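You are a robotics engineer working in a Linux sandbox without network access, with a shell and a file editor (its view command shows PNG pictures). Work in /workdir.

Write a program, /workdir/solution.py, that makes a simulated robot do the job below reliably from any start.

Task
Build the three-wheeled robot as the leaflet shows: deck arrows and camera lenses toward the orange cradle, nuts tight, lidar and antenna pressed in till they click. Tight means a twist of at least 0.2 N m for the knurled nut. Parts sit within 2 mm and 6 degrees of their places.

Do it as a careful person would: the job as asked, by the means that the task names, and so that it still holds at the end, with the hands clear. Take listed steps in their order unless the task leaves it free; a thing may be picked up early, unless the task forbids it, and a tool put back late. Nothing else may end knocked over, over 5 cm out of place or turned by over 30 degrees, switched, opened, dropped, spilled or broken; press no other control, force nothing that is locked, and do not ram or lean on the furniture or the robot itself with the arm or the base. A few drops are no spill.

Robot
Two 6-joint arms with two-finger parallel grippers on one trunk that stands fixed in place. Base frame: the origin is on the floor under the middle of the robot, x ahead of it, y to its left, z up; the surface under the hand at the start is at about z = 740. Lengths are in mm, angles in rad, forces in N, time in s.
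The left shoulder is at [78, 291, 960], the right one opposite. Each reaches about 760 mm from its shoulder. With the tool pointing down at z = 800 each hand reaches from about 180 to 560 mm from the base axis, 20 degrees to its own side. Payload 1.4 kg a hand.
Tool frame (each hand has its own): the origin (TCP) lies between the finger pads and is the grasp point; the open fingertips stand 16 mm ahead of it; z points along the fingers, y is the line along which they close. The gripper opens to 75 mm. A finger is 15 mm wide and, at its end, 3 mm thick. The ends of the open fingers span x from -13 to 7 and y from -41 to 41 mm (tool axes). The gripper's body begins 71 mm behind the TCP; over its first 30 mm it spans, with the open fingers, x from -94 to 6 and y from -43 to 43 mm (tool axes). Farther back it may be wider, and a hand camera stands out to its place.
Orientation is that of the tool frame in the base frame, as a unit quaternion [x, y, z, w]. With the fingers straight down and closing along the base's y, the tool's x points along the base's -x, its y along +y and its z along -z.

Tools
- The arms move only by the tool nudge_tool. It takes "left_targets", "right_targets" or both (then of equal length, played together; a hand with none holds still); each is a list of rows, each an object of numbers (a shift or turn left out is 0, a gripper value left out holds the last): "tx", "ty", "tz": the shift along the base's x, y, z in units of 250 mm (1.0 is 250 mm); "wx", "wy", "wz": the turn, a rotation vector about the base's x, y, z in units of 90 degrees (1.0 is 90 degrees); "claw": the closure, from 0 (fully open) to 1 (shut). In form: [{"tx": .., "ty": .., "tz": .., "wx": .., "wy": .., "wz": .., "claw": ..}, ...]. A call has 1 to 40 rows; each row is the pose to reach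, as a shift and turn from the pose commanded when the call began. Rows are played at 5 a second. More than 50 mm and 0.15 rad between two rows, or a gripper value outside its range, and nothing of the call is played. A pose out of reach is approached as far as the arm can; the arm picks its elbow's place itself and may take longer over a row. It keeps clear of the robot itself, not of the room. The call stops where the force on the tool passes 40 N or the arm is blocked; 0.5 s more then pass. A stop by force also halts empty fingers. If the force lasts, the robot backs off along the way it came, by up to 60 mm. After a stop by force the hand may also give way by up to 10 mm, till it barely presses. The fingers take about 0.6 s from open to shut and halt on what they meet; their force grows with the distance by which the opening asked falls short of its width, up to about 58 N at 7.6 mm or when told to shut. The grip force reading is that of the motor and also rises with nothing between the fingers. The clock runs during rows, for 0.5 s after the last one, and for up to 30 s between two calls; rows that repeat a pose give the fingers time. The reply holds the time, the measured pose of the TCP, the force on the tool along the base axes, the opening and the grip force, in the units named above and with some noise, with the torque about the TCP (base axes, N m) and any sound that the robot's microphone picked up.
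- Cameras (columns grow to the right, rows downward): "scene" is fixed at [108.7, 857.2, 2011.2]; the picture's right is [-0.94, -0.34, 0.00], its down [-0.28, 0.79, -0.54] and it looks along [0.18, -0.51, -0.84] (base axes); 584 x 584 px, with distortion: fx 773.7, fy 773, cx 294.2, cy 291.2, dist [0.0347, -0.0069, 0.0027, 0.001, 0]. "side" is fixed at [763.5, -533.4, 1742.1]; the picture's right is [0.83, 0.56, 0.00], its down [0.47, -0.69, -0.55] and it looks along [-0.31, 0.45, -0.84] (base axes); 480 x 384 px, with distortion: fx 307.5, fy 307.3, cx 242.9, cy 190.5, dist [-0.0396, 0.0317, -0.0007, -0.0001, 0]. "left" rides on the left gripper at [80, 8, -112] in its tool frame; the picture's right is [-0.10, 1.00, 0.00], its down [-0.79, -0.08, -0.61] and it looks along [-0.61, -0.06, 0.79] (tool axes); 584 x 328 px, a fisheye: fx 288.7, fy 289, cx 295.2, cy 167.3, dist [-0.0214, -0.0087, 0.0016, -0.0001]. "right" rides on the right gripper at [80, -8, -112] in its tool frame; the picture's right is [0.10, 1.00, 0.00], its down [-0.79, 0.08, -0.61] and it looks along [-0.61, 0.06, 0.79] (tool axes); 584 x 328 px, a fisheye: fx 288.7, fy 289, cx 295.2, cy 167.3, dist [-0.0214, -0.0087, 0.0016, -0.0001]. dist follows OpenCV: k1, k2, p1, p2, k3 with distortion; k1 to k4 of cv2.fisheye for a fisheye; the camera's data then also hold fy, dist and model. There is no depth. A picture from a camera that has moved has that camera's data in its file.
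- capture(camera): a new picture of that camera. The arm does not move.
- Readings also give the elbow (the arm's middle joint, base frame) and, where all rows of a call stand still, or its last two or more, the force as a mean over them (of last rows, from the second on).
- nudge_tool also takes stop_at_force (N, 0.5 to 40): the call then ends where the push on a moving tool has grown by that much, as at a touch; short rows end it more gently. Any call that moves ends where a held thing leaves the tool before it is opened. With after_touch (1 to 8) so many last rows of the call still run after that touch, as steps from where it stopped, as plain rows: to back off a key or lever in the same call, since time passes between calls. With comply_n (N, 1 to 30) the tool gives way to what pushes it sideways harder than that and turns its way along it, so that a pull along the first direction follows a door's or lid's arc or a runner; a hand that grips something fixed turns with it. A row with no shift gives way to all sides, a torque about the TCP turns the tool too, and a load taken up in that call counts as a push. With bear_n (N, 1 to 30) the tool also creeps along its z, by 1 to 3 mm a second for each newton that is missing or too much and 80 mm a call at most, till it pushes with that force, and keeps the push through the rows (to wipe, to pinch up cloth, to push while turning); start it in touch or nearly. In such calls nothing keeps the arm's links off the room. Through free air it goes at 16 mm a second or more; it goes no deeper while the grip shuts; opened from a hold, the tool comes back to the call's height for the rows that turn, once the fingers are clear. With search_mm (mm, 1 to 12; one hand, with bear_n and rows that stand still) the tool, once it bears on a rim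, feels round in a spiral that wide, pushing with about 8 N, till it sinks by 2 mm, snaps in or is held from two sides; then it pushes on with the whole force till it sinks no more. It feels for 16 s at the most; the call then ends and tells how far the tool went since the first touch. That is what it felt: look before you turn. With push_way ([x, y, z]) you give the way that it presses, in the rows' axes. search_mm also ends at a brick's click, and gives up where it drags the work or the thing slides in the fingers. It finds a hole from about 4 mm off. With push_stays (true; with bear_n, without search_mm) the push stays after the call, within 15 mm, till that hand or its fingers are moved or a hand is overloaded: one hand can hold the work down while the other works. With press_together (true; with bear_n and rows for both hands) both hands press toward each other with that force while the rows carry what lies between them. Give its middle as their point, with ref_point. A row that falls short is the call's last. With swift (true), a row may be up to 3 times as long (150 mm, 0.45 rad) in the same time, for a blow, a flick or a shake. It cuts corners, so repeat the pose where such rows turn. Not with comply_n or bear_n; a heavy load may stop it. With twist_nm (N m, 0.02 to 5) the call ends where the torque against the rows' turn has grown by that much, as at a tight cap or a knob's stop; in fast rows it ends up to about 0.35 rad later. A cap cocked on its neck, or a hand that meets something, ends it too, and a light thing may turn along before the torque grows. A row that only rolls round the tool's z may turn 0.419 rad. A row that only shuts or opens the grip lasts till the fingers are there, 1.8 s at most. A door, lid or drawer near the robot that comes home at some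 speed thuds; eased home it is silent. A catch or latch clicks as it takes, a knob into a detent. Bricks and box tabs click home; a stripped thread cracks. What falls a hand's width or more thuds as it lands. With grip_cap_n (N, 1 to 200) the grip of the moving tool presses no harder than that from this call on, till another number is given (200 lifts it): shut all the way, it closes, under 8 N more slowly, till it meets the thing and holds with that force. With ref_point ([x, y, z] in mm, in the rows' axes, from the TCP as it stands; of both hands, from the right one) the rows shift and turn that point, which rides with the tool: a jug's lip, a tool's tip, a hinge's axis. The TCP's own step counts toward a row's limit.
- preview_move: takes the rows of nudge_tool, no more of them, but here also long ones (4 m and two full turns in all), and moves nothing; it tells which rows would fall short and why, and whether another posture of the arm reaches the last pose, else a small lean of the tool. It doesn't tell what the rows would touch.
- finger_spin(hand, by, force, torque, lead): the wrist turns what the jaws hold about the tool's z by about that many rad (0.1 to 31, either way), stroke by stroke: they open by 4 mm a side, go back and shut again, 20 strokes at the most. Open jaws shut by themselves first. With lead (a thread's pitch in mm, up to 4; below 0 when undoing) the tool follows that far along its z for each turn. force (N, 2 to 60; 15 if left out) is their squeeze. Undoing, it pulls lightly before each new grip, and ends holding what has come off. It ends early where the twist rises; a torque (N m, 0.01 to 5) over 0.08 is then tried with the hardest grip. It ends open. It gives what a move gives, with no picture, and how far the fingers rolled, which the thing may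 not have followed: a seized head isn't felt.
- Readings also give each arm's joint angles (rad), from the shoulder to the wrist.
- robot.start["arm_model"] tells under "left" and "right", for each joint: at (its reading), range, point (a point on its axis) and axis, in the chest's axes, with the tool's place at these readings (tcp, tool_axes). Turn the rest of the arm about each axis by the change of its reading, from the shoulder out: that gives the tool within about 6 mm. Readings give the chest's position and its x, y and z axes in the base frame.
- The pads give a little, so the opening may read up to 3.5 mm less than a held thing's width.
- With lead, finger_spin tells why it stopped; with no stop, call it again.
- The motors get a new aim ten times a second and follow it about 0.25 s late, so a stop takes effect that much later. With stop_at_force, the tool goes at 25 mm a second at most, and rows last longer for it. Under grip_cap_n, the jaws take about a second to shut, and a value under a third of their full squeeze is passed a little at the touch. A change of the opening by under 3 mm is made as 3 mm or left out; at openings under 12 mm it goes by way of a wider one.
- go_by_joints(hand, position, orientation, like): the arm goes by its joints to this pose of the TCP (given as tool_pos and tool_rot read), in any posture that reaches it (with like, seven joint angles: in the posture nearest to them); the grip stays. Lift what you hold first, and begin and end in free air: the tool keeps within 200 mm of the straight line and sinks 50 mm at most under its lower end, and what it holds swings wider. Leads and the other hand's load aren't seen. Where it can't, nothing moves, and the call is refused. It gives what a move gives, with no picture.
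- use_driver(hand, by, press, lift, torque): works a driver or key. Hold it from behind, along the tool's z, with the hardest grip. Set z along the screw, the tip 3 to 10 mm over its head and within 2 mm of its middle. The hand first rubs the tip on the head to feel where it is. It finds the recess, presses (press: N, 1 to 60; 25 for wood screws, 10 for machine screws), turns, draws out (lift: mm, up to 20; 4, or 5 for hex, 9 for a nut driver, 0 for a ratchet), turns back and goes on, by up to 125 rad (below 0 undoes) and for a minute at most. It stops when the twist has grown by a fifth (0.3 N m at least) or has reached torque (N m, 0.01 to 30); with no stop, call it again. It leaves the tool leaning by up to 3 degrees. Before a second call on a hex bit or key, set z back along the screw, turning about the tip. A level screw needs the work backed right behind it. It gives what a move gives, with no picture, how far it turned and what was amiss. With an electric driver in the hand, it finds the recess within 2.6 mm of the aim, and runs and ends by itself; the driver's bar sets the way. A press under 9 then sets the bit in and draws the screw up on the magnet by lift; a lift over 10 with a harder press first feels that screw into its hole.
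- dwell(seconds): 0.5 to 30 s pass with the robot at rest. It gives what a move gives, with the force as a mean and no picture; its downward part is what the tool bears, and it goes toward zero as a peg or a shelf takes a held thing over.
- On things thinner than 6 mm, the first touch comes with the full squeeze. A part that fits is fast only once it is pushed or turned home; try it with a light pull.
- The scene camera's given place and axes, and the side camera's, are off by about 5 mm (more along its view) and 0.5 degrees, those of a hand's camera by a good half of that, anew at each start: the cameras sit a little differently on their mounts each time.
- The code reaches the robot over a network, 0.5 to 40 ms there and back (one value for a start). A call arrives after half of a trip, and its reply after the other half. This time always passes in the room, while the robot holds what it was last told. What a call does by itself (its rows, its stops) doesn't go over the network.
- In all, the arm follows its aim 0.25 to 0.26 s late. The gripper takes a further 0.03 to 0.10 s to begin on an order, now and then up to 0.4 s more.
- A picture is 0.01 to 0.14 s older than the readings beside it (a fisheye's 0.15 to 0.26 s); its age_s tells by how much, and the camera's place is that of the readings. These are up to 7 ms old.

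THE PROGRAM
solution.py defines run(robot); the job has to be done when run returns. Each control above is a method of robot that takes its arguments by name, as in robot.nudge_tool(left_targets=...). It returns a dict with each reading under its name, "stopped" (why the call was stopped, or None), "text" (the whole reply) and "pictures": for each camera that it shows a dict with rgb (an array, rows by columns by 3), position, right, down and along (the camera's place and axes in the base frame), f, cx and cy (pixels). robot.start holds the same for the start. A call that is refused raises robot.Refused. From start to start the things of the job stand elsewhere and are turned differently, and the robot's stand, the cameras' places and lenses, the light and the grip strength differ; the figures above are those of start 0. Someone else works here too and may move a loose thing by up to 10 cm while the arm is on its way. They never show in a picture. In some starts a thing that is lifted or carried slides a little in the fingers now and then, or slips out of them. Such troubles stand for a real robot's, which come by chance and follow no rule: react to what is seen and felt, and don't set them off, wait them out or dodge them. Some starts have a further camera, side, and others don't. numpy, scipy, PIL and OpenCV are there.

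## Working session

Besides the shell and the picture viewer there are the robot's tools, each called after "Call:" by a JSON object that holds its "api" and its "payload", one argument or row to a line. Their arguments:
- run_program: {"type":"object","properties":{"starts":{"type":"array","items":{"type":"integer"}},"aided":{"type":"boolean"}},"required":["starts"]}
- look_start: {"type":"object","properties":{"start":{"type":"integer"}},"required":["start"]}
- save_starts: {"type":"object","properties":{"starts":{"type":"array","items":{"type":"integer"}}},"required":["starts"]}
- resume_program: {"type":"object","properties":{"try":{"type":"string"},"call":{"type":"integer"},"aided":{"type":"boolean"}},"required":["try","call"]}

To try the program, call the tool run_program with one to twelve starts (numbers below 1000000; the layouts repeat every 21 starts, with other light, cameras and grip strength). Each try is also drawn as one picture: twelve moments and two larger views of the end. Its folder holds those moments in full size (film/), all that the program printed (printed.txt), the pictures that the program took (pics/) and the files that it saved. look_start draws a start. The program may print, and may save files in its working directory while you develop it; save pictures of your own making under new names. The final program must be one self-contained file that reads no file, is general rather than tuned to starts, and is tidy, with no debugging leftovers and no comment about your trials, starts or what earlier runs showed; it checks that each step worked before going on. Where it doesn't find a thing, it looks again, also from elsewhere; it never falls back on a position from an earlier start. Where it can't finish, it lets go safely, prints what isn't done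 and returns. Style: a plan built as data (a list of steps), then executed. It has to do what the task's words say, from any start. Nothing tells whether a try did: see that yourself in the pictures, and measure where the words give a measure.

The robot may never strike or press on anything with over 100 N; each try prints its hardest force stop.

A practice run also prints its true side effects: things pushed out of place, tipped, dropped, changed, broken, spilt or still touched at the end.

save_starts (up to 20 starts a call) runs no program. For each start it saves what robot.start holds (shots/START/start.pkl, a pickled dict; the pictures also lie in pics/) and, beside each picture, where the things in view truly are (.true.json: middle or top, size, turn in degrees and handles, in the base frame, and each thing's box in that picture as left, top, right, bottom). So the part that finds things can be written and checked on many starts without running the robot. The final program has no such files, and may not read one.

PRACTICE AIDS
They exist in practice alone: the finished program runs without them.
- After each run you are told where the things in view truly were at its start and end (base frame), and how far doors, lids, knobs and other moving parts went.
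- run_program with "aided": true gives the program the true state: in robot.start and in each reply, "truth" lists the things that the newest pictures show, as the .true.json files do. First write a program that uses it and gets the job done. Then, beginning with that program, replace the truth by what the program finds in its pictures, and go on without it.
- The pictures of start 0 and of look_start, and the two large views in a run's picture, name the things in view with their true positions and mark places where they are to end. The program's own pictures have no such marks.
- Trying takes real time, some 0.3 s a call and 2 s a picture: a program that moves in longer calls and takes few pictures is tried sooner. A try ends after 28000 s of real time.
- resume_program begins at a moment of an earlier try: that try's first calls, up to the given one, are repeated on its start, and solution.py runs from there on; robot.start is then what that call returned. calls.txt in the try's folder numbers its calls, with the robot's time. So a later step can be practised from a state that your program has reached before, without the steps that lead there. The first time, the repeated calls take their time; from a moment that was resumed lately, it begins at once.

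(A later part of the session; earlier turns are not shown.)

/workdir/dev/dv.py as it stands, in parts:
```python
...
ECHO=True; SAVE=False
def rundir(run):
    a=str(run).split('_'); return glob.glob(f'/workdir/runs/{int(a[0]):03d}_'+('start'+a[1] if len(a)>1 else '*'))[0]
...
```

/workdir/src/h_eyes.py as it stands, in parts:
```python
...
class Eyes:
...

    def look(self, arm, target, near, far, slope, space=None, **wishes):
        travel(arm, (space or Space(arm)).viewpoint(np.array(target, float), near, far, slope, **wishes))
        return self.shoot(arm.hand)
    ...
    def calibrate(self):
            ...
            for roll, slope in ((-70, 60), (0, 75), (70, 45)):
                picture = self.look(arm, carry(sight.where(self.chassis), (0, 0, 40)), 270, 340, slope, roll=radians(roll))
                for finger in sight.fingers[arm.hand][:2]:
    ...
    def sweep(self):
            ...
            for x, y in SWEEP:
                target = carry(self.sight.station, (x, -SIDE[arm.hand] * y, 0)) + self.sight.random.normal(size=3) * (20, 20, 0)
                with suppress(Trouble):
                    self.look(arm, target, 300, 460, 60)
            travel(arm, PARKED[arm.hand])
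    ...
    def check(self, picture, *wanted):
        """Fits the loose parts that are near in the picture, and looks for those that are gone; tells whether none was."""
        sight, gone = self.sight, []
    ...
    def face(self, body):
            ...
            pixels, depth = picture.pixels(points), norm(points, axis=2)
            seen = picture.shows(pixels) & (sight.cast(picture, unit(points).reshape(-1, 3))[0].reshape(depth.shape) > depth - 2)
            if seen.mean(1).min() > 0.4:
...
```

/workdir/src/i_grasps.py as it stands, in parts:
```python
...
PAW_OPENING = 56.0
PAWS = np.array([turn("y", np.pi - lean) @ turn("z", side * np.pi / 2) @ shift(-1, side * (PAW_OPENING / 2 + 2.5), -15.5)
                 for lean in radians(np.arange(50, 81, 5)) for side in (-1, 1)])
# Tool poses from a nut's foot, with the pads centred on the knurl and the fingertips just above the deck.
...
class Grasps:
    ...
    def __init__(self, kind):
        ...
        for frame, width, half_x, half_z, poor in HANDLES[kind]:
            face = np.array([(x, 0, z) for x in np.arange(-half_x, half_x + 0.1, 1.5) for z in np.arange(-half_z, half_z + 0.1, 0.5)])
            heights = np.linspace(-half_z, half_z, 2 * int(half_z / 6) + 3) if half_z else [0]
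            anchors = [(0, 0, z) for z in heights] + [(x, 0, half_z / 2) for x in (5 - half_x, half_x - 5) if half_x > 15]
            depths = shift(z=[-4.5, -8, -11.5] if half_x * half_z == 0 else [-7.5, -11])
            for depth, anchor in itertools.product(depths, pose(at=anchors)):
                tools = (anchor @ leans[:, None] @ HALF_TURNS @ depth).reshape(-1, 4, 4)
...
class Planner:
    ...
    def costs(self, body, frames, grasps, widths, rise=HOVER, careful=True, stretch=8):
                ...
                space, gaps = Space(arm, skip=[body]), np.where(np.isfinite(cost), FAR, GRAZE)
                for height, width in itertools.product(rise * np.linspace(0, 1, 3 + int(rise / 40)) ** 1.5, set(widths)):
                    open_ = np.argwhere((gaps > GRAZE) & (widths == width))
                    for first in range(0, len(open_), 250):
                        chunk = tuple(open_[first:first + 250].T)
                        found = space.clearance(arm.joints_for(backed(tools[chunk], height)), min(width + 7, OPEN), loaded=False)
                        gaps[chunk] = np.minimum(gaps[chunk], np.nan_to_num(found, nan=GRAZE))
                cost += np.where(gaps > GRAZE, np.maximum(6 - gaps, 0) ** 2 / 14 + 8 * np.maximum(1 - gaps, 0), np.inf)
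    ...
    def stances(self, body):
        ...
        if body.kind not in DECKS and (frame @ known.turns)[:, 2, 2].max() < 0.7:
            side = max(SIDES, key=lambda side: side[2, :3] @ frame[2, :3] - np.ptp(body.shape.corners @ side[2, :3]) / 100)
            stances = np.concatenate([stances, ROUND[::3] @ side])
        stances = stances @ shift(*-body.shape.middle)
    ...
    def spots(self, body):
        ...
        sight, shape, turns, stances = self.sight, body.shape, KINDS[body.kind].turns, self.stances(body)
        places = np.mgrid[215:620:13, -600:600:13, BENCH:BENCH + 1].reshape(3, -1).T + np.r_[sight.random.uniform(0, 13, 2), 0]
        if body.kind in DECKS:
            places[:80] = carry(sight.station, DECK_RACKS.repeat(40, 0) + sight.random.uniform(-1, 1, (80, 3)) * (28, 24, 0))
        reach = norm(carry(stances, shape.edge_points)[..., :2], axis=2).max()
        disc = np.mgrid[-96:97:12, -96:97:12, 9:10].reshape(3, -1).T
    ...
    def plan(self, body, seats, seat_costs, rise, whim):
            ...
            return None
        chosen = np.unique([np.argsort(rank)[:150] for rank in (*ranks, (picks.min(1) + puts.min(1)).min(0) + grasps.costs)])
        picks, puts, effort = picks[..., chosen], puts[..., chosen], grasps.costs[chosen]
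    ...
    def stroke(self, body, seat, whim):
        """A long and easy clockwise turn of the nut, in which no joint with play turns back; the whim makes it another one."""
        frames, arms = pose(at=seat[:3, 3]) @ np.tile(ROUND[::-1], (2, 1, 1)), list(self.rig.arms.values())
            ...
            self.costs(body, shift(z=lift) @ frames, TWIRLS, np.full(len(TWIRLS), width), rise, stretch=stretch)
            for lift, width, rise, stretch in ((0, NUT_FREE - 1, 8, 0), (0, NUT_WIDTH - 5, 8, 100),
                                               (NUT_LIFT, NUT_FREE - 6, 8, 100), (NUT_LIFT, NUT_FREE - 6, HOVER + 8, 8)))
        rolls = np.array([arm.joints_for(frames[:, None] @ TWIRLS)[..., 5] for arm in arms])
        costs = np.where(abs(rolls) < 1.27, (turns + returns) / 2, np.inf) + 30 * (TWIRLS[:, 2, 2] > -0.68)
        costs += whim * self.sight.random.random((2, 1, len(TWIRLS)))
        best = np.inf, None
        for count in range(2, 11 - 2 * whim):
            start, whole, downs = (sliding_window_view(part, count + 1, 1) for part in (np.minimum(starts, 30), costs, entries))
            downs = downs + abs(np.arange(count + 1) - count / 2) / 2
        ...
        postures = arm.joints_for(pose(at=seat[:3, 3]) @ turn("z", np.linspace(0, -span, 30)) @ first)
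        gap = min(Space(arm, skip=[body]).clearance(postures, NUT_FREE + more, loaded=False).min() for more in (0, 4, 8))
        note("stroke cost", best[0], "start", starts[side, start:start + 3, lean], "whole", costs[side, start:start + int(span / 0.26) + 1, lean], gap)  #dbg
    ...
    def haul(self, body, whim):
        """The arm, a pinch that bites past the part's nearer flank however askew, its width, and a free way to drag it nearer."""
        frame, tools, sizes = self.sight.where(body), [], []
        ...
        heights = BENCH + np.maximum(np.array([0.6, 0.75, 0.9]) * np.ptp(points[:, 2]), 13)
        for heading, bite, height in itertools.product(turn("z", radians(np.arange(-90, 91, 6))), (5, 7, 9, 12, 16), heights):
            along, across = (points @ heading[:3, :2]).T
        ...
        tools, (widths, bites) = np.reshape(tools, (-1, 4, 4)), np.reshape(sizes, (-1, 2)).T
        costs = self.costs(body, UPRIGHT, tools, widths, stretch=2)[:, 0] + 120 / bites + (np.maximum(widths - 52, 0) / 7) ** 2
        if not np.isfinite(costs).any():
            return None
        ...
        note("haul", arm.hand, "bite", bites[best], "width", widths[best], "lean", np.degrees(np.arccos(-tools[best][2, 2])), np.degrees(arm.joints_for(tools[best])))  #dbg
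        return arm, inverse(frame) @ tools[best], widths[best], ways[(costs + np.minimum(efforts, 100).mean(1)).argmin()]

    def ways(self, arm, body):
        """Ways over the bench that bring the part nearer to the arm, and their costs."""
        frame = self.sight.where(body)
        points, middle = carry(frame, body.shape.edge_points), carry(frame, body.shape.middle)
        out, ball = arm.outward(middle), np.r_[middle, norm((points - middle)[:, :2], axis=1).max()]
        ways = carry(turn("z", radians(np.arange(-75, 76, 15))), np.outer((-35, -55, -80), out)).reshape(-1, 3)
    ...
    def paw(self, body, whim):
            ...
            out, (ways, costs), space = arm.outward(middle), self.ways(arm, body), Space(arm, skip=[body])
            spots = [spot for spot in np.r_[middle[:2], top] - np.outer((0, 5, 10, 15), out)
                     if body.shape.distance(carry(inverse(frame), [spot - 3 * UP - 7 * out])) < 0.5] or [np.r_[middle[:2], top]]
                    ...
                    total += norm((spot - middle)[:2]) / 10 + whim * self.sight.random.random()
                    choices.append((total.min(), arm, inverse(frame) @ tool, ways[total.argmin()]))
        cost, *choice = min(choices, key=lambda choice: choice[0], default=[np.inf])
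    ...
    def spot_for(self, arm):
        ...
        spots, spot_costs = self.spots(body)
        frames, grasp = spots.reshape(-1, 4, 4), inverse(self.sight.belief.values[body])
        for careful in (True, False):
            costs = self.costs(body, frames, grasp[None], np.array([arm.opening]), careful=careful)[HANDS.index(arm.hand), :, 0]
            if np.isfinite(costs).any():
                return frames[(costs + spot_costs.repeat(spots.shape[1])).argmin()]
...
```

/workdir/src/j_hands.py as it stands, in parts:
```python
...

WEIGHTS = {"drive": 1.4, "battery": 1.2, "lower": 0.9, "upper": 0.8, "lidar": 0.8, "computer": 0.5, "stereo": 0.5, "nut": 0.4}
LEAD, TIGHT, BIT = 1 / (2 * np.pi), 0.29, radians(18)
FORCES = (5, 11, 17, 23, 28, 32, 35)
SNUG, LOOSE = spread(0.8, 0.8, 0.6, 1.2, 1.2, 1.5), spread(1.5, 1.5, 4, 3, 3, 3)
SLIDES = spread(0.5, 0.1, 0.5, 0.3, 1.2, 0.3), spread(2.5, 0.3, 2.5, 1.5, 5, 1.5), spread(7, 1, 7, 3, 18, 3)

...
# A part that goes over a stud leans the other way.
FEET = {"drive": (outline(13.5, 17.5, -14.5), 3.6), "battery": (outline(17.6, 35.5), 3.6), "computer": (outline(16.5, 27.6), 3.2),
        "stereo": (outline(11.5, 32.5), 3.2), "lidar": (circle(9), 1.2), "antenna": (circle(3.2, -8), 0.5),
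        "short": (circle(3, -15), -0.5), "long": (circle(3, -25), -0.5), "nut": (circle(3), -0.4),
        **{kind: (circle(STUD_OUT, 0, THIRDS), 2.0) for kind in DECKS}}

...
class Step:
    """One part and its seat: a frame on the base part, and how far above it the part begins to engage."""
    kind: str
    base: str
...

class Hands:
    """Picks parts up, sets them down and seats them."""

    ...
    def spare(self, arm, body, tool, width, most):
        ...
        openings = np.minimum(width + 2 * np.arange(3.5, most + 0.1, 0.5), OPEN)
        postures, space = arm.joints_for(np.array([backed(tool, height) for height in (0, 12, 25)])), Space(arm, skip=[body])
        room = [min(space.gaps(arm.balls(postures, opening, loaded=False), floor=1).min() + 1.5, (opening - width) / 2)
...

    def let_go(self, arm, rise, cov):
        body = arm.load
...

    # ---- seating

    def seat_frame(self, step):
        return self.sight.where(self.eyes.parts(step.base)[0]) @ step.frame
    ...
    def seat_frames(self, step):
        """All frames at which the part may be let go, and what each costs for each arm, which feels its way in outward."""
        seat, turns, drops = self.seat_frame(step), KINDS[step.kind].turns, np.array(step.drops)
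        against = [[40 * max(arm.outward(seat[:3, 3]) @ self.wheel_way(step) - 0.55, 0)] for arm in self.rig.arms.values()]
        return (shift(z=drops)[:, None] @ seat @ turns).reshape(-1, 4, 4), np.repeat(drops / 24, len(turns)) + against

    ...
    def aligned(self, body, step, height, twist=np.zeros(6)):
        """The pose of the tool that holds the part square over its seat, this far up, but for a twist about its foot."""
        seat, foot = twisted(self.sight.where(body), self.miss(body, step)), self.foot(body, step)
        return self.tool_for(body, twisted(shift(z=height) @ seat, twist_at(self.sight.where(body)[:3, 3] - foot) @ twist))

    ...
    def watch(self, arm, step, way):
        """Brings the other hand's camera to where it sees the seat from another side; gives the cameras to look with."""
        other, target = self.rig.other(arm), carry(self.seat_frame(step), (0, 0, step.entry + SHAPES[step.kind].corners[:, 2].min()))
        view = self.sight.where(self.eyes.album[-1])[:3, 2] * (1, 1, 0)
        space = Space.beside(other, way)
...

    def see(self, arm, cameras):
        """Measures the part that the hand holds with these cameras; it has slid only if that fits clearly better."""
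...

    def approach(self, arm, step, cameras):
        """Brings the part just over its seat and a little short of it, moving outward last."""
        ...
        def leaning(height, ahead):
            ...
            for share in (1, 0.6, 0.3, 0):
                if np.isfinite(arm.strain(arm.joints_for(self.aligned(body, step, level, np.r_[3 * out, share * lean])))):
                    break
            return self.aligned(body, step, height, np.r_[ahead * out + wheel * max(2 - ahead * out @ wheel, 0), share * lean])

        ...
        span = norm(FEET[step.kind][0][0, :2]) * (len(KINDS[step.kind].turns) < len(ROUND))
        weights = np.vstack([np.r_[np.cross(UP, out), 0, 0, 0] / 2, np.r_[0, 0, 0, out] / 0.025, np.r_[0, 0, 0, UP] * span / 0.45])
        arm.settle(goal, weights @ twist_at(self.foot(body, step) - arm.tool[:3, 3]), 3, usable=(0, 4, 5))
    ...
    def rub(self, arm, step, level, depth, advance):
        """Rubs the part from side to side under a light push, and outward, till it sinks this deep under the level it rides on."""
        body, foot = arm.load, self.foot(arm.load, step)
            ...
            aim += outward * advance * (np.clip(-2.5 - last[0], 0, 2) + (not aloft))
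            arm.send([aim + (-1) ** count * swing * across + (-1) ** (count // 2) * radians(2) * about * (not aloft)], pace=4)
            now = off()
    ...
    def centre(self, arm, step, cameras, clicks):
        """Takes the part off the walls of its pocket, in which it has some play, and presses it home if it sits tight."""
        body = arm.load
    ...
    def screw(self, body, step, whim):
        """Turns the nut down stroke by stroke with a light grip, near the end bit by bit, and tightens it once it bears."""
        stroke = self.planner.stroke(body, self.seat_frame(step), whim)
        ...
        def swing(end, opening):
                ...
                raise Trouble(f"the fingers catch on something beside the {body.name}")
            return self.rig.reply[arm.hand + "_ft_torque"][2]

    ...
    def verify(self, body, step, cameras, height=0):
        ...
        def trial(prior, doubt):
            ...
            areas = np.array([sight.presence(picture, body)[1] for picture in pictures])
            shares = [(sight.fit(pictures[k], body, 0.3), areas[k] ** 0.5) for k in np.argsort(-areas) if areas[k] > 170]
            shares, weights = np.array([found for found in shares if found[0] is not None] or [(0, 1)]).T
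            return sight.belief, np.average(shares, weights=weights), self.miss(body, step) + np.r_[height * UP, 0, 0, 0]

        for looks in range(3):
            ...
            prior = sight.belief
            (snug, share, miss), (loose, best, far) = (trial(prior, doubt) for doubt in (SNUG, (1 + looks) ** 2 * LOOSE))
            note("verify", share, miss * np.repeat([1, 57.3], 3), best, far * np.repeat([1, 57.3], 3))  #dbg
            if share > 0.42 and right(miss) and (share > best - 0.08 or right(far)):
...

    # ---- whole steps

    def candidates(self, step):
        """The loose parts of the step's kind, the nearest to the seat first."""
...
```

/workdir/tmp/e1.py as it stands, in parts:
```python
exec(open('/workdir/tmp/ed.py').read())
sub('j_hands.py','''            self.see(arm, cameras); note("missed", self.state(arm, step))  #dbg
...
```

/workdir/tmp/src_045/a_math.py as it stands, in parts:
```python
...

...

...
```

```bash
cd /workdir && cat > tmp/wrap2.py <<'E'
exec(open('tmp/ed.py').read())
sub('a_math.py','''# ---------------------------------------------------------------- arm geometry''','''def per(*tolerances):
    """Weights that measure a twist in these tolerances."""
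    return np.diag(1 / np.array(tolerances))


# ---------------------------------------------------------------- arm geometry''')
H='h_eyes.py'
sub(H,'''                picture = self.look(arm, carry(sight.where(self.chassis), (0, 0, 40)), 270, 340, slope, roll=radians(roll))''',
'''                target = carry(sight.where(self.chassis), (0, 0, 40))
                picture = self.look(arm, target, 270, 340, slope, roll=radians(roll))''')
sub(H,'''                target = carry(self.sight.station, (x, -SIDE[arm.hand] * y, 0)) + self.sight.random.normal(size=3) * (20, 20, 0)
                with suppress(Trouble):
                    self.look(arm, target, 300, 460, 60)''','''                target = carry(self.sight.station, (x, -SIDE[arm.hand] * y, 0))
                with suppress(Trouble):
                    self.look(arm, target + self.sight.random.normal(size=3) * (20, 20, 0), 300, 460, 60)''')
sub(H,'"""Fits the loose parts that are near in the picture, and looks for those that are gone; tells whether none was."""','"""Fits the loose parts that are near in the picture and looks for any that are gone; tells whether none was."""')
sub(H,'''            seen = picture.shows(pixels) & (sight.cast(picture, unit(points).reshape(-1, 3))[0].reshape(depth.shape) > depth - 2)''',
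'''            clear = sight.cast(picture, unit(points).reshape(-1, 3))[0].reshape(depth.shape)
            seen = picture.shows(pixels) & (clear > depth - 2)''')
sub(H,'''    def look(self, arm, target, near, far, slope, space=None, **wishes):
        travel(arm, (space or Space(arm)).viewpoint(''','''    def look(self, arm, target, near, far, slope, **wishes):
        travel(arm, Space(arm).viewpoint(''')
G='i_grasps.py'
sub(G,'''PAWS = np.array([turn("y", np.pi - lean) @ turn("z", side * np.pi / 2) @ shift(-1, side * (PAW_OPENING / 2 + 2.5), -15.5)
''','''PAWS = np.array([turn("y", np.pi - lean) @ turn("z", side * np.pi / 2) @ shift(-1, side * (PAW_OPENING + 5) / 2, -15.5)
''')
sub(G,'''            face = np.array([(x, 0, z) for x in np.arange(-half_x, half_x + 0.1, 1.5) for z in np.arange(-half_z, half_z + 0.1, 0.5)])
''','''            face = np.mgrid[-half_x:half_x + 0.1:1.5, 0:1, -half_z:half_z + 0.1:0.5].reshape(3, -1).T
''')
sub(G,'''            anchors = [(0, 0, z) for z in heights] + [(x, 0, half_z / 2) for x in (5 - half_x, half_x - 5) if half_x > 15]
''','''            anchors = [(0, 0, z) for z in heights]
            anchors += [(x, 0, half_z / 2) for x in (5 - half_x, half_x - 5) if half_x > 15]
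''')
sub(G,'''                for height, width in itertools.product(rise * np.linspace(0, 1, 3 + int(rise / 40)) ** 1.5, set(widths)):
                    open_ = np.argwhere((gaps > GRAZE) & (widths == width))
                    for first in range(0, len(open_), 250):
                        chunk = tuple(open_[first:first + 250].T)
                        found = space.clearance(arm.joints_for(backed(tools[chunk], height)), min(width + 7, OPEN), loaded=False)
''','''                heights = rise * np.linspace(0, 1, 3 + int(rise / 40)) ** 1.5
                for height, width in itertools.product(heights, set(widths)):
                    clear = np.argwhere((gaps > GRAZE) & (widths == width))
                    for first in range(0, len(clear), 250):
                        chunk = tuple(clear[first:first + 250].T)
                        postures = arm.joints_for(backed(tools[chunk], height))
                        found = space.clearance(postures, min(width + 7, OPEN), loaded=False)
''')
sub(G,'''            side = max(SIDES, key=lambda side: side[2, :3] @ frame[2, :3] - np.ptp(body.shape.corners @ side[2, :3]) / 100)
            stances = np.concatenate([stances, ROUND[::3] @ side])''','''            ups = np.array(SIDES)[:, 2, :3]
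            side = (ups @ frame[2, :3] - np.ptp(body.shape.corners @ ups.T, axis=0) / 100).argmax()
            stances = np.concatenate([stances, ROUND[::3] @ SIDES[side]])''')
sub(G,'''        places = np.mgrid[215:620:13, -600:600:13, BENCH:BENCH + 1].reshape(3, -1).T + np.r_[sight.random.uniform(0, 13, 2), 0]
        if body.kind in DECKS:
            places[:80] = carry(sight.station, DECK_RACKS.repeat(40, 0) + sight.random.uniform(-1, 1, (80, 3)) * (28, 24, 0))
''','''        places = np.mgrid[215:620:13, -600:600:13, 0:1].reshape(3, -1).T + np.r_[sight.random.uniform(0, 13, 2), BENCH]
        if body.kind in DECKS:
            on_racks = DECK_RACKS.repeat(40, 0) + sight.random.uniform(-1, 1, (80, 3)) * (28, 24, 0)
            places[:80] = carry(sight.station, on_racks)
''')
sub(G,'''        chosen = np.unique([np.argsort(rank)[:150] for rank in (*ranks, (picks.min(1) + puts.min(1)).min(0) + grasps.costs)])''',
'''        direct = (picks.min(1) + puts.min(1)).min(0) + grasps.costs
        chosen = np.unique([np.argsort(rank)[:150] for rank in (*ranks, direct)])''')
sub(G,'"""A long and easy clockwise turn of the nut, in which no joint with play turns back; the whim makes it another one."""','"""A long and easy clockwise turn of the nut; the whim makes it another one."""')
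sub(G,'''            for lift, width, rise, stretch in ((0, NUT_FREE - 1, 8, 0), (0, NUT_WIDTH - 5, 8, 100),
                                               (NUT_LIFT, NUT_FREE - 6, 8, 100), (NUT_LIFT, NUT_FREE - 6, HOVER + 8, 8)))''',
'''            for lift, width, rise, stretch in (
                (0, NUT_FREE - 1, 8, 0), (0, NUT_WIDTH - 5, 8, 100),
                (NUT_LIFT, NUT_FREE - 6, 8, 100), (NUT_LIFT, NUT_FREE - 6, HOVER + 8, 8)))''')
sub(G,'''        best = np.inf, None
''','''        best, starts = (np.inf, None), np.minimum(starts, 30)
''')
sub(G,'(np.minimum(starts, 30), costs, entries))','(starts, costs, entries))')
sub(G,'''        gap = min(Space(arm, skip=[body]).clearance(postures, NUT_FREE + more, loaded=False).min() for more in (0, 4, 8))''',
'''        space = Space(arm, skip=[body])
        gap = min(space.clearance(postures, NUT_FREE + more, loaded=False).min() for more in (0, 4, 8))''')
sub(G,'"""The arm, a pinch that bites past the part\'s nearer flank however askew, its width, and a free way to drag it nearer."""','"""The arm, a pinch on the part\'s near end however askew, its width, and a free way to drag it nearer."""')
sub(G,'''        for heading, bite, height in itertools.product(turn("z", radians(np.arange(-90, 91, 6))), (5, 7, 9, 12, 16), heights):''',
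'''        headings = turn("z", radians(np.arange(-90, 91, 6)))
        for heading, bite, height in itertools.product(headings, (5, 7, 9, 12, 16), heights):''')
sub(G,'''        costs = self.costs(body, UPRIGHT, tools, widths, stretch=2)[:, 0] + 120 / bites + (np.maximum(widths - 52, 0) / 7) ** 2''',
'''        costs = self.costs(body, UPRIGHT, tools, widths, stretch=2)[:, 0]
        costs += 120 / bites + (np.maximum(widths - 52, 0) / 7) ** 2''')
sub(G,'''        return arm, inverse(frame) @ tools[best], widths[best], ways[(costs + np.minimum(efforts, 100).mean(1)).argmin()]''',
'''        way = ways[(costs + np.minimum(efforts, 100).mean(1)).argmin()]
        return arm, inverse(frame) @ tools[best], widths[best], way''')
between(G,'''            spots = [spot for spot in np.r_[middle[:2], top]''','''                    choices.append((total''','''            spots = np.r_[middle[:2], top] - np.outer((0, 5, 10, 15), out)
            solid = body.shape.distance(carry(inverse(frame), spots - 3 * UP - 7 * out)) < 0.5
            headings = turn("z", np.arctan2(out[1], out[0]) + radians([-12, 0, 12]))
            for spot, heading in itertools.product(spots[solid] if solid.any() else spots[:1], headings):
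                tools = pose(at=spot) @ heading @ PAWS
                for tool in tools[np.isfinite(arm.strain(arm.joints_for(tools)))]:
                    postures = arm.joints_for(pose(at=[[HOVER * UP, 0 * UP, way / 2, way] for way in ways]) @ tool)
                    gaps = np.nan_to_num(space.clearance(postures.reshape(-1, 6), PAW_OPENING), nan=GRAZE)
                    gaps = gaps.reshape(len(ways), -1).min(1)
                    total = costs + np.where(gaps > 0, np.maximum(14 - gaps, 0) ** 2 / 8, np.inf)
                    total += arm.strain(postures).max(1) + norm((spot - middle)[:2]) / 10
                    total += whim * self.sight.random.random()
''')
sub(G,'''        frames, grasp = spots.reshape(-1, 4, 4), inverse(self.sight.belief.values[body])
        for careful in (True, False):
            costs = self.costs(body, frames, grasp[None], np.array([arm.opening]), careful=careful)[HANDS.index(arm.hand), :, 0]
''','''        frames, grasp, side = spots.reshape(-1, 4, 4), inverse(self.sight.belief.values[body]), HANDS.index(arm.hand)
        for careful in (True, False):
            costs = self.costs(body, frames, grasp[None], np.array([arm.opening]), careful=careful)[side, :, 0]
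''')
J='j_hands.py'
sub(J,'''"computer": 0.5, "stereo": 0.5, "nut": 0.4}''','''
           "computer": 0.5, "stereo": 0.5, "nut": 0.4}''')
sub(J,'"lidar": 0.8, \n','"lidar": 0.8,\n')
between(J,'FEET = {','        "short": (circle','''FEET = {"drive": (outline(13.5, 17.5, -14.5), 3.6), "battery": (outline(17.6, 35.5), 3.6),
        "computer": (outline(16.5, 27.6), 3.2), "stereo": (outline(11.5, 32.5), 3.2),
        "lidar": (circle(9), 1.2), "antenna": (circle(3.2, -8), 0.5),
''')
sub(J,'''        postures, space = arm.joints_for(np.array([backed(tool, height) for height in (0, 12, 25)])), Space(arm, skip=[body])''',
'''        postures = arm.joints_for(np.array([backed(tool, height) for height in (0, 12, 25)]))
        space = Space(arm, skip=[body])''')
import re
f='/workdir/src/'+J; s=open(f).read(); s=re.sub(r'np\.diag\(1 / np\.array\(\[(.*?)\]\)\)',r'per(\1)',s); open(f,'w').write(s)
sub(J,'"""All frames at which the part may be let go, and what each costs for each arm, which feels its way in outward."""','"""All frames at which the part may be let go, and their costs for each arm, which feels its way outward."""')
sub(J,'''        against = [[40 * max(arm.outward(seat[:3, 3]) @ self.wheel_way(step) - 0.55, 0)] for arm in self.rig.arms.values()]
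''','''        outs = np.array([[arm.outward(seat[:3, 3])] for arm in self.rig.arms.values()])
        against = 40 * np.maximum(outs @ self.wheel_way(step) - 0.55, 0)
''')
sub(J,'"""The pose of the tool that holds the part square over its seat, this far up, but for a twist about its foot."""','"""The tool\'s pose that holds the part square over its seat, this far up, but for a twist about its foot."""')
sub(J,'''        seat, foot = twisted(self.sight.where(body), self.miss(body, step)), self.foot(body, step)
        return self.tool_for(body, twisted(shift(z=height) @ seat, twist_at(self.sight.where(body)[:3, 3] - foot) @ twist))''',
'''        frame = self.sight.where(body)
        seat = shift(z=height) @ twisted(frame, self.miss(body, step))
        return self.tool_for(body, twisted(seat, twist_at(frame[:3, 3] - self.foot(body, step)) @ twist))''')
sub(J,'"""Brings the other hand\'s camera to where it sees the seat from another side; gives the cameras to look with."""','"""Brings the other hand to where it sees the seat from another side; gives the cameras to look with."""')
sub(J,'''        other, target = self.rig.other(arm), carry(self.seat_frame(step), (0, 0, step.entry + SHAPES[step.kind].corners[:, 2].min()))
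''','''        other = self.rig.other(arm)
        target = carry(self.seat_frame(step), (0, 0, step.entry + SHAPES[step.kind].corners[:, 2].min()))
''')
sub(J,'''                if np.isfinite(arm.strain(arm.joints_for(self.aligned(body, step, level, np.r_[3 * out, share * lean])))):
                    break
            return self.aligned(body, step, height, np.r_[ahead * out + wheel * max(2 - ahead * out @ wheel, 0), share * lean])''',
'''                farthest = self.aligned(body, step, level, np.r_[3 * out, share * lean])
                if np.isfinite(arm.strain(arm.joints_for(farthest))):
                    break
            offset = ahead * out + wheel * max(2 - ahead * out @ wheel, 0)
            return self.aligned(body, step, height, np.r_[offset, share * lean])''')
sub(J,'''        weights = np.vstack([np.r_[np.cross(UP, out), 0, 0, 0] / 2, np.r_[0, 0, 0, out] / 0.025, np.r_[0, 0, 0, UP] * span / 0.45])''',
'''        weights = per(2, 0.025, 0.45) @ [(*np.cross(UP, out), 0, 0, 0), (0, 0, 0, *out), (0, 0, 0, 0, 0, span)]''')
sub(J,'"""Rubs the part from side to side under a light push, and outward, till it sinks this deep under the level it rides on."""','"""Rubs the part from side to side and outward under a light push, till it sinks this deep under its level."""')
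sub(J,'''            arm.send([aim + (-1) ** count * swing * across + (-1) ** (count // 2) * radians(2) * about * (not aloft)], pace=4)''',
'''            wiggle = (-1) ** (count // 2) * radians(2) * (not aloft)
            arm.send([aim + (-1) ** count * swing * across + wiggle * about], pace=4)''')
sub(J,'"""Takes the part off the walls of its pocket, in which it has some play, and presses it home if it sits tight."""','"""Takes the part off the walls of its pocket, and presses it home if it sits tight."""')
sub(J,'"""Turns the nut down stroke by stroke with a light grip, near the end bit by bit, and tightens it once it bears."""','"""Turns the nut down in strokes with a light grip, near the end bit by bit, and tightens it once it bears."""')
sub(J,'''            shares = [(sight.fit(pictures[k], body, 0.3), areas[k] ** 0.5) for k in np.argsort(-areas) if areas[k] > 170]
            shares, weights = np.array([found for found in shares if found[0] is not None] or [(0, 1)]).T
            return sight.belief, np.average(shares, weights=weights), self.miss(body, step) + np.r_[height * UP, 0, 0, 0]
''','''            fits = [(sight.fit(pictures[k], body, 0.3), areas[k] ** 0.5) for k in np.argsort(-areas) if areas[k] > 170]
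            shares, weights = np.array([fit for fit in fits if fit[0] is not None] or [(0, 1)]).T
            return sight.belief, np.average(shares, weights=weights), self.miss(body, step) + (0, 0, height, 0, 0, 0)
''')
sub(J,'''            (snug, share, miss), (loose, best, far) = (trial(prior, doubt) for doubt in (SNUG, (1 + looks) ** 2 * LOOSE))
''','''            snug, share, miss = trial(prior, SNUG)
            loose, best, far = trial(prior, (1 + looks) ** 2 * LOOSE)
''')
sub(J,'''            return self.rig.reply[arm.hand + "_ft_torque"][2]''','''            return arm.read("ft_torque")[2]''')
E
python tmp/wrap2.py && grep -n '.\{121,\}' src/*.py | grep -v '#dbg$' | cut -c1-200; sed -n 272,292p src/j_hands.py
```

```text
        note("approach", self.state(arm, step), "lean", np.degrees(lean))  #dbg

    def state(self, arm, step):  #dbg
        m, out = self.miss(arm.load, step), arm.outward(self.seat_frame(step)[:3, 3])  #dbg
        m = -twist_at(self.foot(arm.load, step) - self.sight.where(arm.load)[:3, 3]) @ m  #dbg
        return np.r_[m[:3] @ out, m[:3] @ np.cross(UP, out), m[2] - step.entry, np.degrees(m[3:])]  #dbg

    def rub(self, arm, step, level, depth, advance):
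        """Rubs the part from side to side and outward under a light push, till it sinks this deep under its level."""
        body, foot = arm.load, self.foot(arm.load, step)
        out, slopes = arm.outward(foot), arm.jacobian(foot)
        side = np.cross(UP, out)
        ways = np.array([np.r_[out, 0, 0, 0], np.r_[side, 0, 0, 0], np.r_[UP, 0, 0, 0], np.r_[0, 0, 0, UP]]) @ slopes
        outward, across, about = np.zeros((3, 6))
        outward[1:3], across[0] = np.linalg.solve(ways[[0, 2], 1:3], (1, 0)), 1 / ways[1, 0]
        about[[0, 5]] = np.linalg.solve(ways[[1, 3]][:, [0, 5]], (0, 1)) * (step.kind in DECKS)

        def off():
            miss = twist_at(self.foot(body, step) - self.sight.where(body)[:3, 3]) @ self.miss(body, step)
            return -miss[:3] @ out, -miss[:3] @ side
```

```bash
cd /workdir && python - <<'E'
exec(open('tmp/ed.py').read())
J='j_hands.py'
s=open('src/'+J).read()
i=s.index('LEAD, TIGHT, BIT'); j=s.index('class Hands:')
block=s[i:j]
slides=[l for l in block.splitlines() if l.startswith('SLIDES')][0]
block=block.replace(slides+'\n','')
s=s[:i]+slides+'\n\n\n'+s[j:]
# see() belongs to handling
a=s.index('    def see(self'); b=s.index('    def approach(')
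see=s[a:b]; s=s[:a]+s[b:]
s=s.replace('    def let_go(self',see+'    def let_go(self')
s=s.replace('"""Picks parts up, sets them down and seats them."""','"""Picks parts up, sets them down and draws them nearer."""')
s=s.replace('    # ---- seating\n\n','\n# ---------------------------------------------------------------- seating\n\n'+block+'class Fitter(Hands):\n    """Gets the part that a hand holds into its seat, and checks that it sits there."""\n\n')
s=s.replace('    # ---- whole steps\n\n','\n# ---------------------------------------------------------------- whole steps\n\nclass Builder(Fitter):\n    """Carries out the steps of the plan, and gets over mishaps."""\n\n')
open('src/'+J,'w').write(s)
sub('k_plan.py','hands, todo = Hands(Eyes(Rig(robot))), list(PLAN)','builder, todo = Builder(Eyes(Rig(robot))), list(PLAN)')
s=open('src/k_plan.py').read().replace('hands.','builder.'); open('src/k_plan.py','w').write(s)
sub(J,'''LEAD, TIGHT, BIT = 1 / (2 * np.pi), 0.29, radians(18)
FORCES = (5, 11, 17, 23, 28, 32, 35)
SNUG, LOOSE = spread(0.8, 0.8, 0.6, 1.2, 1.2, 1.5), spread(1.5, 1.5, 4, 3, 3, 3)
''','''LEAD = 1 / (2 * np.pi)  # How far a nut goes down for each radian.
TIGHT = 0.29  # The twist aimed at, N m, with a margin for the joints' friction.
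BIT = radians(18)  # The shortest stroke on a nut.
FORCES = (5, 11, 17, 23, 28, 32, 35)
SNUG, LOOSE = spread(0.8, 0.8, 0.6, 1.2, 1.2, 1.5), spread(1.5, 1.5, 4, 3, 3, 3)
''')
sub(J,'SLIDES = spread','# How far a part may have slid in the fingers: hardly, a little, much.\nSLIDES = spread')
sub(J,'''    """One part and its seat: a frame on the base part, and how far above it the part begins to engage."""
''','''    """One part and its seat, which is a frame on the base part.

    entry: how far above its seat the part begins to engage. drops: the heights at which it may be let go.
    finish: rest, centre, press, push or screw. catch: how deep it has to sink to count as started.
    """
''')
E
sed -i 's/Hands(eyes)/Builder(eyes)/' dev/m_main.py tmp/p1.py
sed -i "s/^def rundir/Builder=globals().get('Builder',Hands)\ndef rundir/" dev/dv.py
sed -i "s/H=Hands(eyes)/H=Builder(eyes)/; s/setattr(Hands,name,wrap(getattr(Hands,name)))/setattr(Builder,name,wrap(getattr(Builder,name)))/" tmp/rp5.py
python dev/build.py && sed -n '/^# -* seating/,/def seat_frame(/p' solution.py && (timeout 560 python tmp/p1.py 0 10 > tmp/o1.txt 2>&1 & timeout 560 python tmp/p1.py 14 20 > tmp/o2.txt 2>&1; wait; cat tmp/o1.txt tmp/o2.txt)
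```

```text
built 2788 lines
# ---------------------------------------------------------------- seating

LEAD = 1 / (2 * np.pi)  # How far a nut goes down for each radian.
TIGHT = 0.29  # The twist aimed at, N m, with a margin for the joints' friction.
BIT = radians(18)  # The shortest stroke on a nut.
FORCES = (5, 11, 17, 23, 28, 32, 35)
SNUG, LOOSE = spread(0.8, 0.8, 0.6, 1.2, 1.2, 1.5), spread(1.5, 1.5, 4, 3, 3, 3)


def outline(half_x, half_y, z=0):
    return np.array([(x, y, z) for x in (-half_x, half_x) for y in (-half_y, half_y)])


def circle(radius, z=0, turns=ROUND):
    return carry(turns, [(-radius, 0, z)])[:, 0]


# The points with which a part meets its seat, and how much lower than the last the first of them is held on the way in.
# A part that goes over a stud leans the other way.
FEET = {"drive": (outline(13.5, 17.5, -14.5), 3.6), "battery": (outline(17.6, 35.5), 3.6),
        "computer": (outline(16.5, 27.6), 3.2), "stereo": (outline(11.5, 32.5), 3.2),
        "lidar": (circle(9), 1.2), "antenna": (circle(3.2, -8), 0.5),
        "short": (circle(3, -15), -0.5), "long": (circle(3, -25), -0.5), "nut": (circle(3), -0.4),
        **{kind: (circle(STUD_OUT, 0, THIRDS), 2.0) for kind in DECKS}}


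@dataclass
class Step:
    """One part and its seat, which is a frame on the base part.

    entry: how far above its seat the part begins to engage. drops: the heights at which it may be let go.
    finish: rest, centre, press, push or screw. catch: how deep it has to sink to count as started.
    """
    kind: str
    base: str
    frame: np.ndarray
    entry: float
    drops: tuple = (0,)
    finish: str = "rest"
    catch: float = 3.8


def right(miss):
    """Whether a part that is this far from its seat counts as sitting in it."""
    return norm(miss[:2]) < 1.7 and miss[2] > -1.7 and norm(miss[3:]) < radians(4.5)


class Fitter(Hands):
    """Gets the part that a hand holds into its seat, and checks that it sits there."""

    def seat_frame(self, step):
0 [425. -20.] 44s dr:L0 dr:LR0 dr:L0 sh:R0 sh:R0 sh:R0 lo:L0 co:L0 ba:L0 lo:LR0 lo:R0 lo:R0 up:R0 nu:R0s120 nu:R0s135 nu:R0s135 an:R0 li:R0 st:R[65]0
10 [525.  80.] 28s dr:LL0 dr:LR0 dr:L0 sh:L0 sh:R0 sh:R0 lo:LL0 co:L0 ba:dragl(-80,9)LL0 lo:L0 lo:L0 lo:R0 up:R0 nu:L0s105 nu:L0s135 nu:R0s120 an:R0 li:R0 st:R[23]0
14 [425. -20.] 35s dr:L0 dr:LR0 dr:L0 sh:R0 sh:L0 sh:R0 lo:L0 co:L0 ba:L0 lo:R0 lo:R0 lo:R0 up:R0 nu:R0s120 nu:R0s135 nu:R0s135 an:R0 li:R0 st:R[23]0
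20 [575.  30.] 22s dr:R0 dr:LR0 dr:L0 sh:L0 sh:R0 sh:R0 lo:L0 co:LL0 ba:LL0 lo:L0 lo:L0 lo:R0 up:R0 nu:R0s45 nu:R0s120 nu:R0s120 an:R0 li:R0 st:R[23]0
```

```bash
cd /workdir && cat > tmp/reg.py <<'E'
"""reg.py RUN steps... : replays steps with the current code and compares the rows sent"""
import sys,glob,re
exec(open('/workdir/dev/dv.py').read()); ECHO=False
run=sys.argv[1]; L=tape(run); notes=open(rundir(run)+'/notes.txt').read()
class Cmp(Replay):
    worst=0
    def __getattr__(s,name):
        f=Replay.__getattr__(s,name)
        def call(**kw):
            r=f(**kw); e=s.L[s.i][1]
            for k in kw:
                if 'targets' in k: Cmp.worst=max(Cmp.worst,max(abs(kw[k][-1][c]-e[k][-1][c])*250 for c in ('tx','ty','tz')))
            return r
        return call
for k in map(int,sys.argv[2:]):
    Cmp.worst=0
    try:
        if k<0:
            R=Cmp(L,0); eyes=Eyes(Rig(R)); eyes.calibrate(); eyes.survey(); print(run,'survey',R.i,Cmp.worst,eyes.missing()); continue
        cp=int(re.search(rf'\[(\d+) \d+s\] === STEP {k} ',notes)[1]); R=Cmp(L,cp); eyes=state(run,cp); eyes.rig.robot=R
        eyes.rig.troubles=(Trouble,)
        Builder(eyes).place(PLAN[k]); print(run,k,'ok',cp,R.i,round(Cmp.worst,2),flush=True)
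    except (Replay.End,AssertionError) as e: print(run,k,'diverged',R.i,round(Cmp.worst,2),repr(e)[:70],flush=True)
E
timeout 570 python tmp/reg.py 045_282 -1 0 3 6 7 12 13 16 17 18 2>&1 | tail -20
```

```text
045_282 survey 60 0 []
045_282 0 ok 60 93 22.73
045_282 3 ok 193 233 9.65
045_282 6 ok 312 375 0
045_282 7 ok 375 467 0
045_282 12 ok 636 677 0
Trying again: the fingers catch on something beside the nut.
045_282 13 ok 677 896 0
045_282 16 ok 1129 1173 0
045_282 17 ok 1173 1215 0
045_282 18 ok 1215 1259 32.36
```

```bash
cd /workdir && rm -rf tmp/src_046 && cp -r src tmp/src_046 && python dev/build.py dev/m_full.py TIME_CAP=7000 MAX_MISHAPS=7 && df -h . | tail -1 && du -sh runs
```

```text
built 2903 lines
/dev/vda        252G   22G   60G  27% /
20G	runs
```

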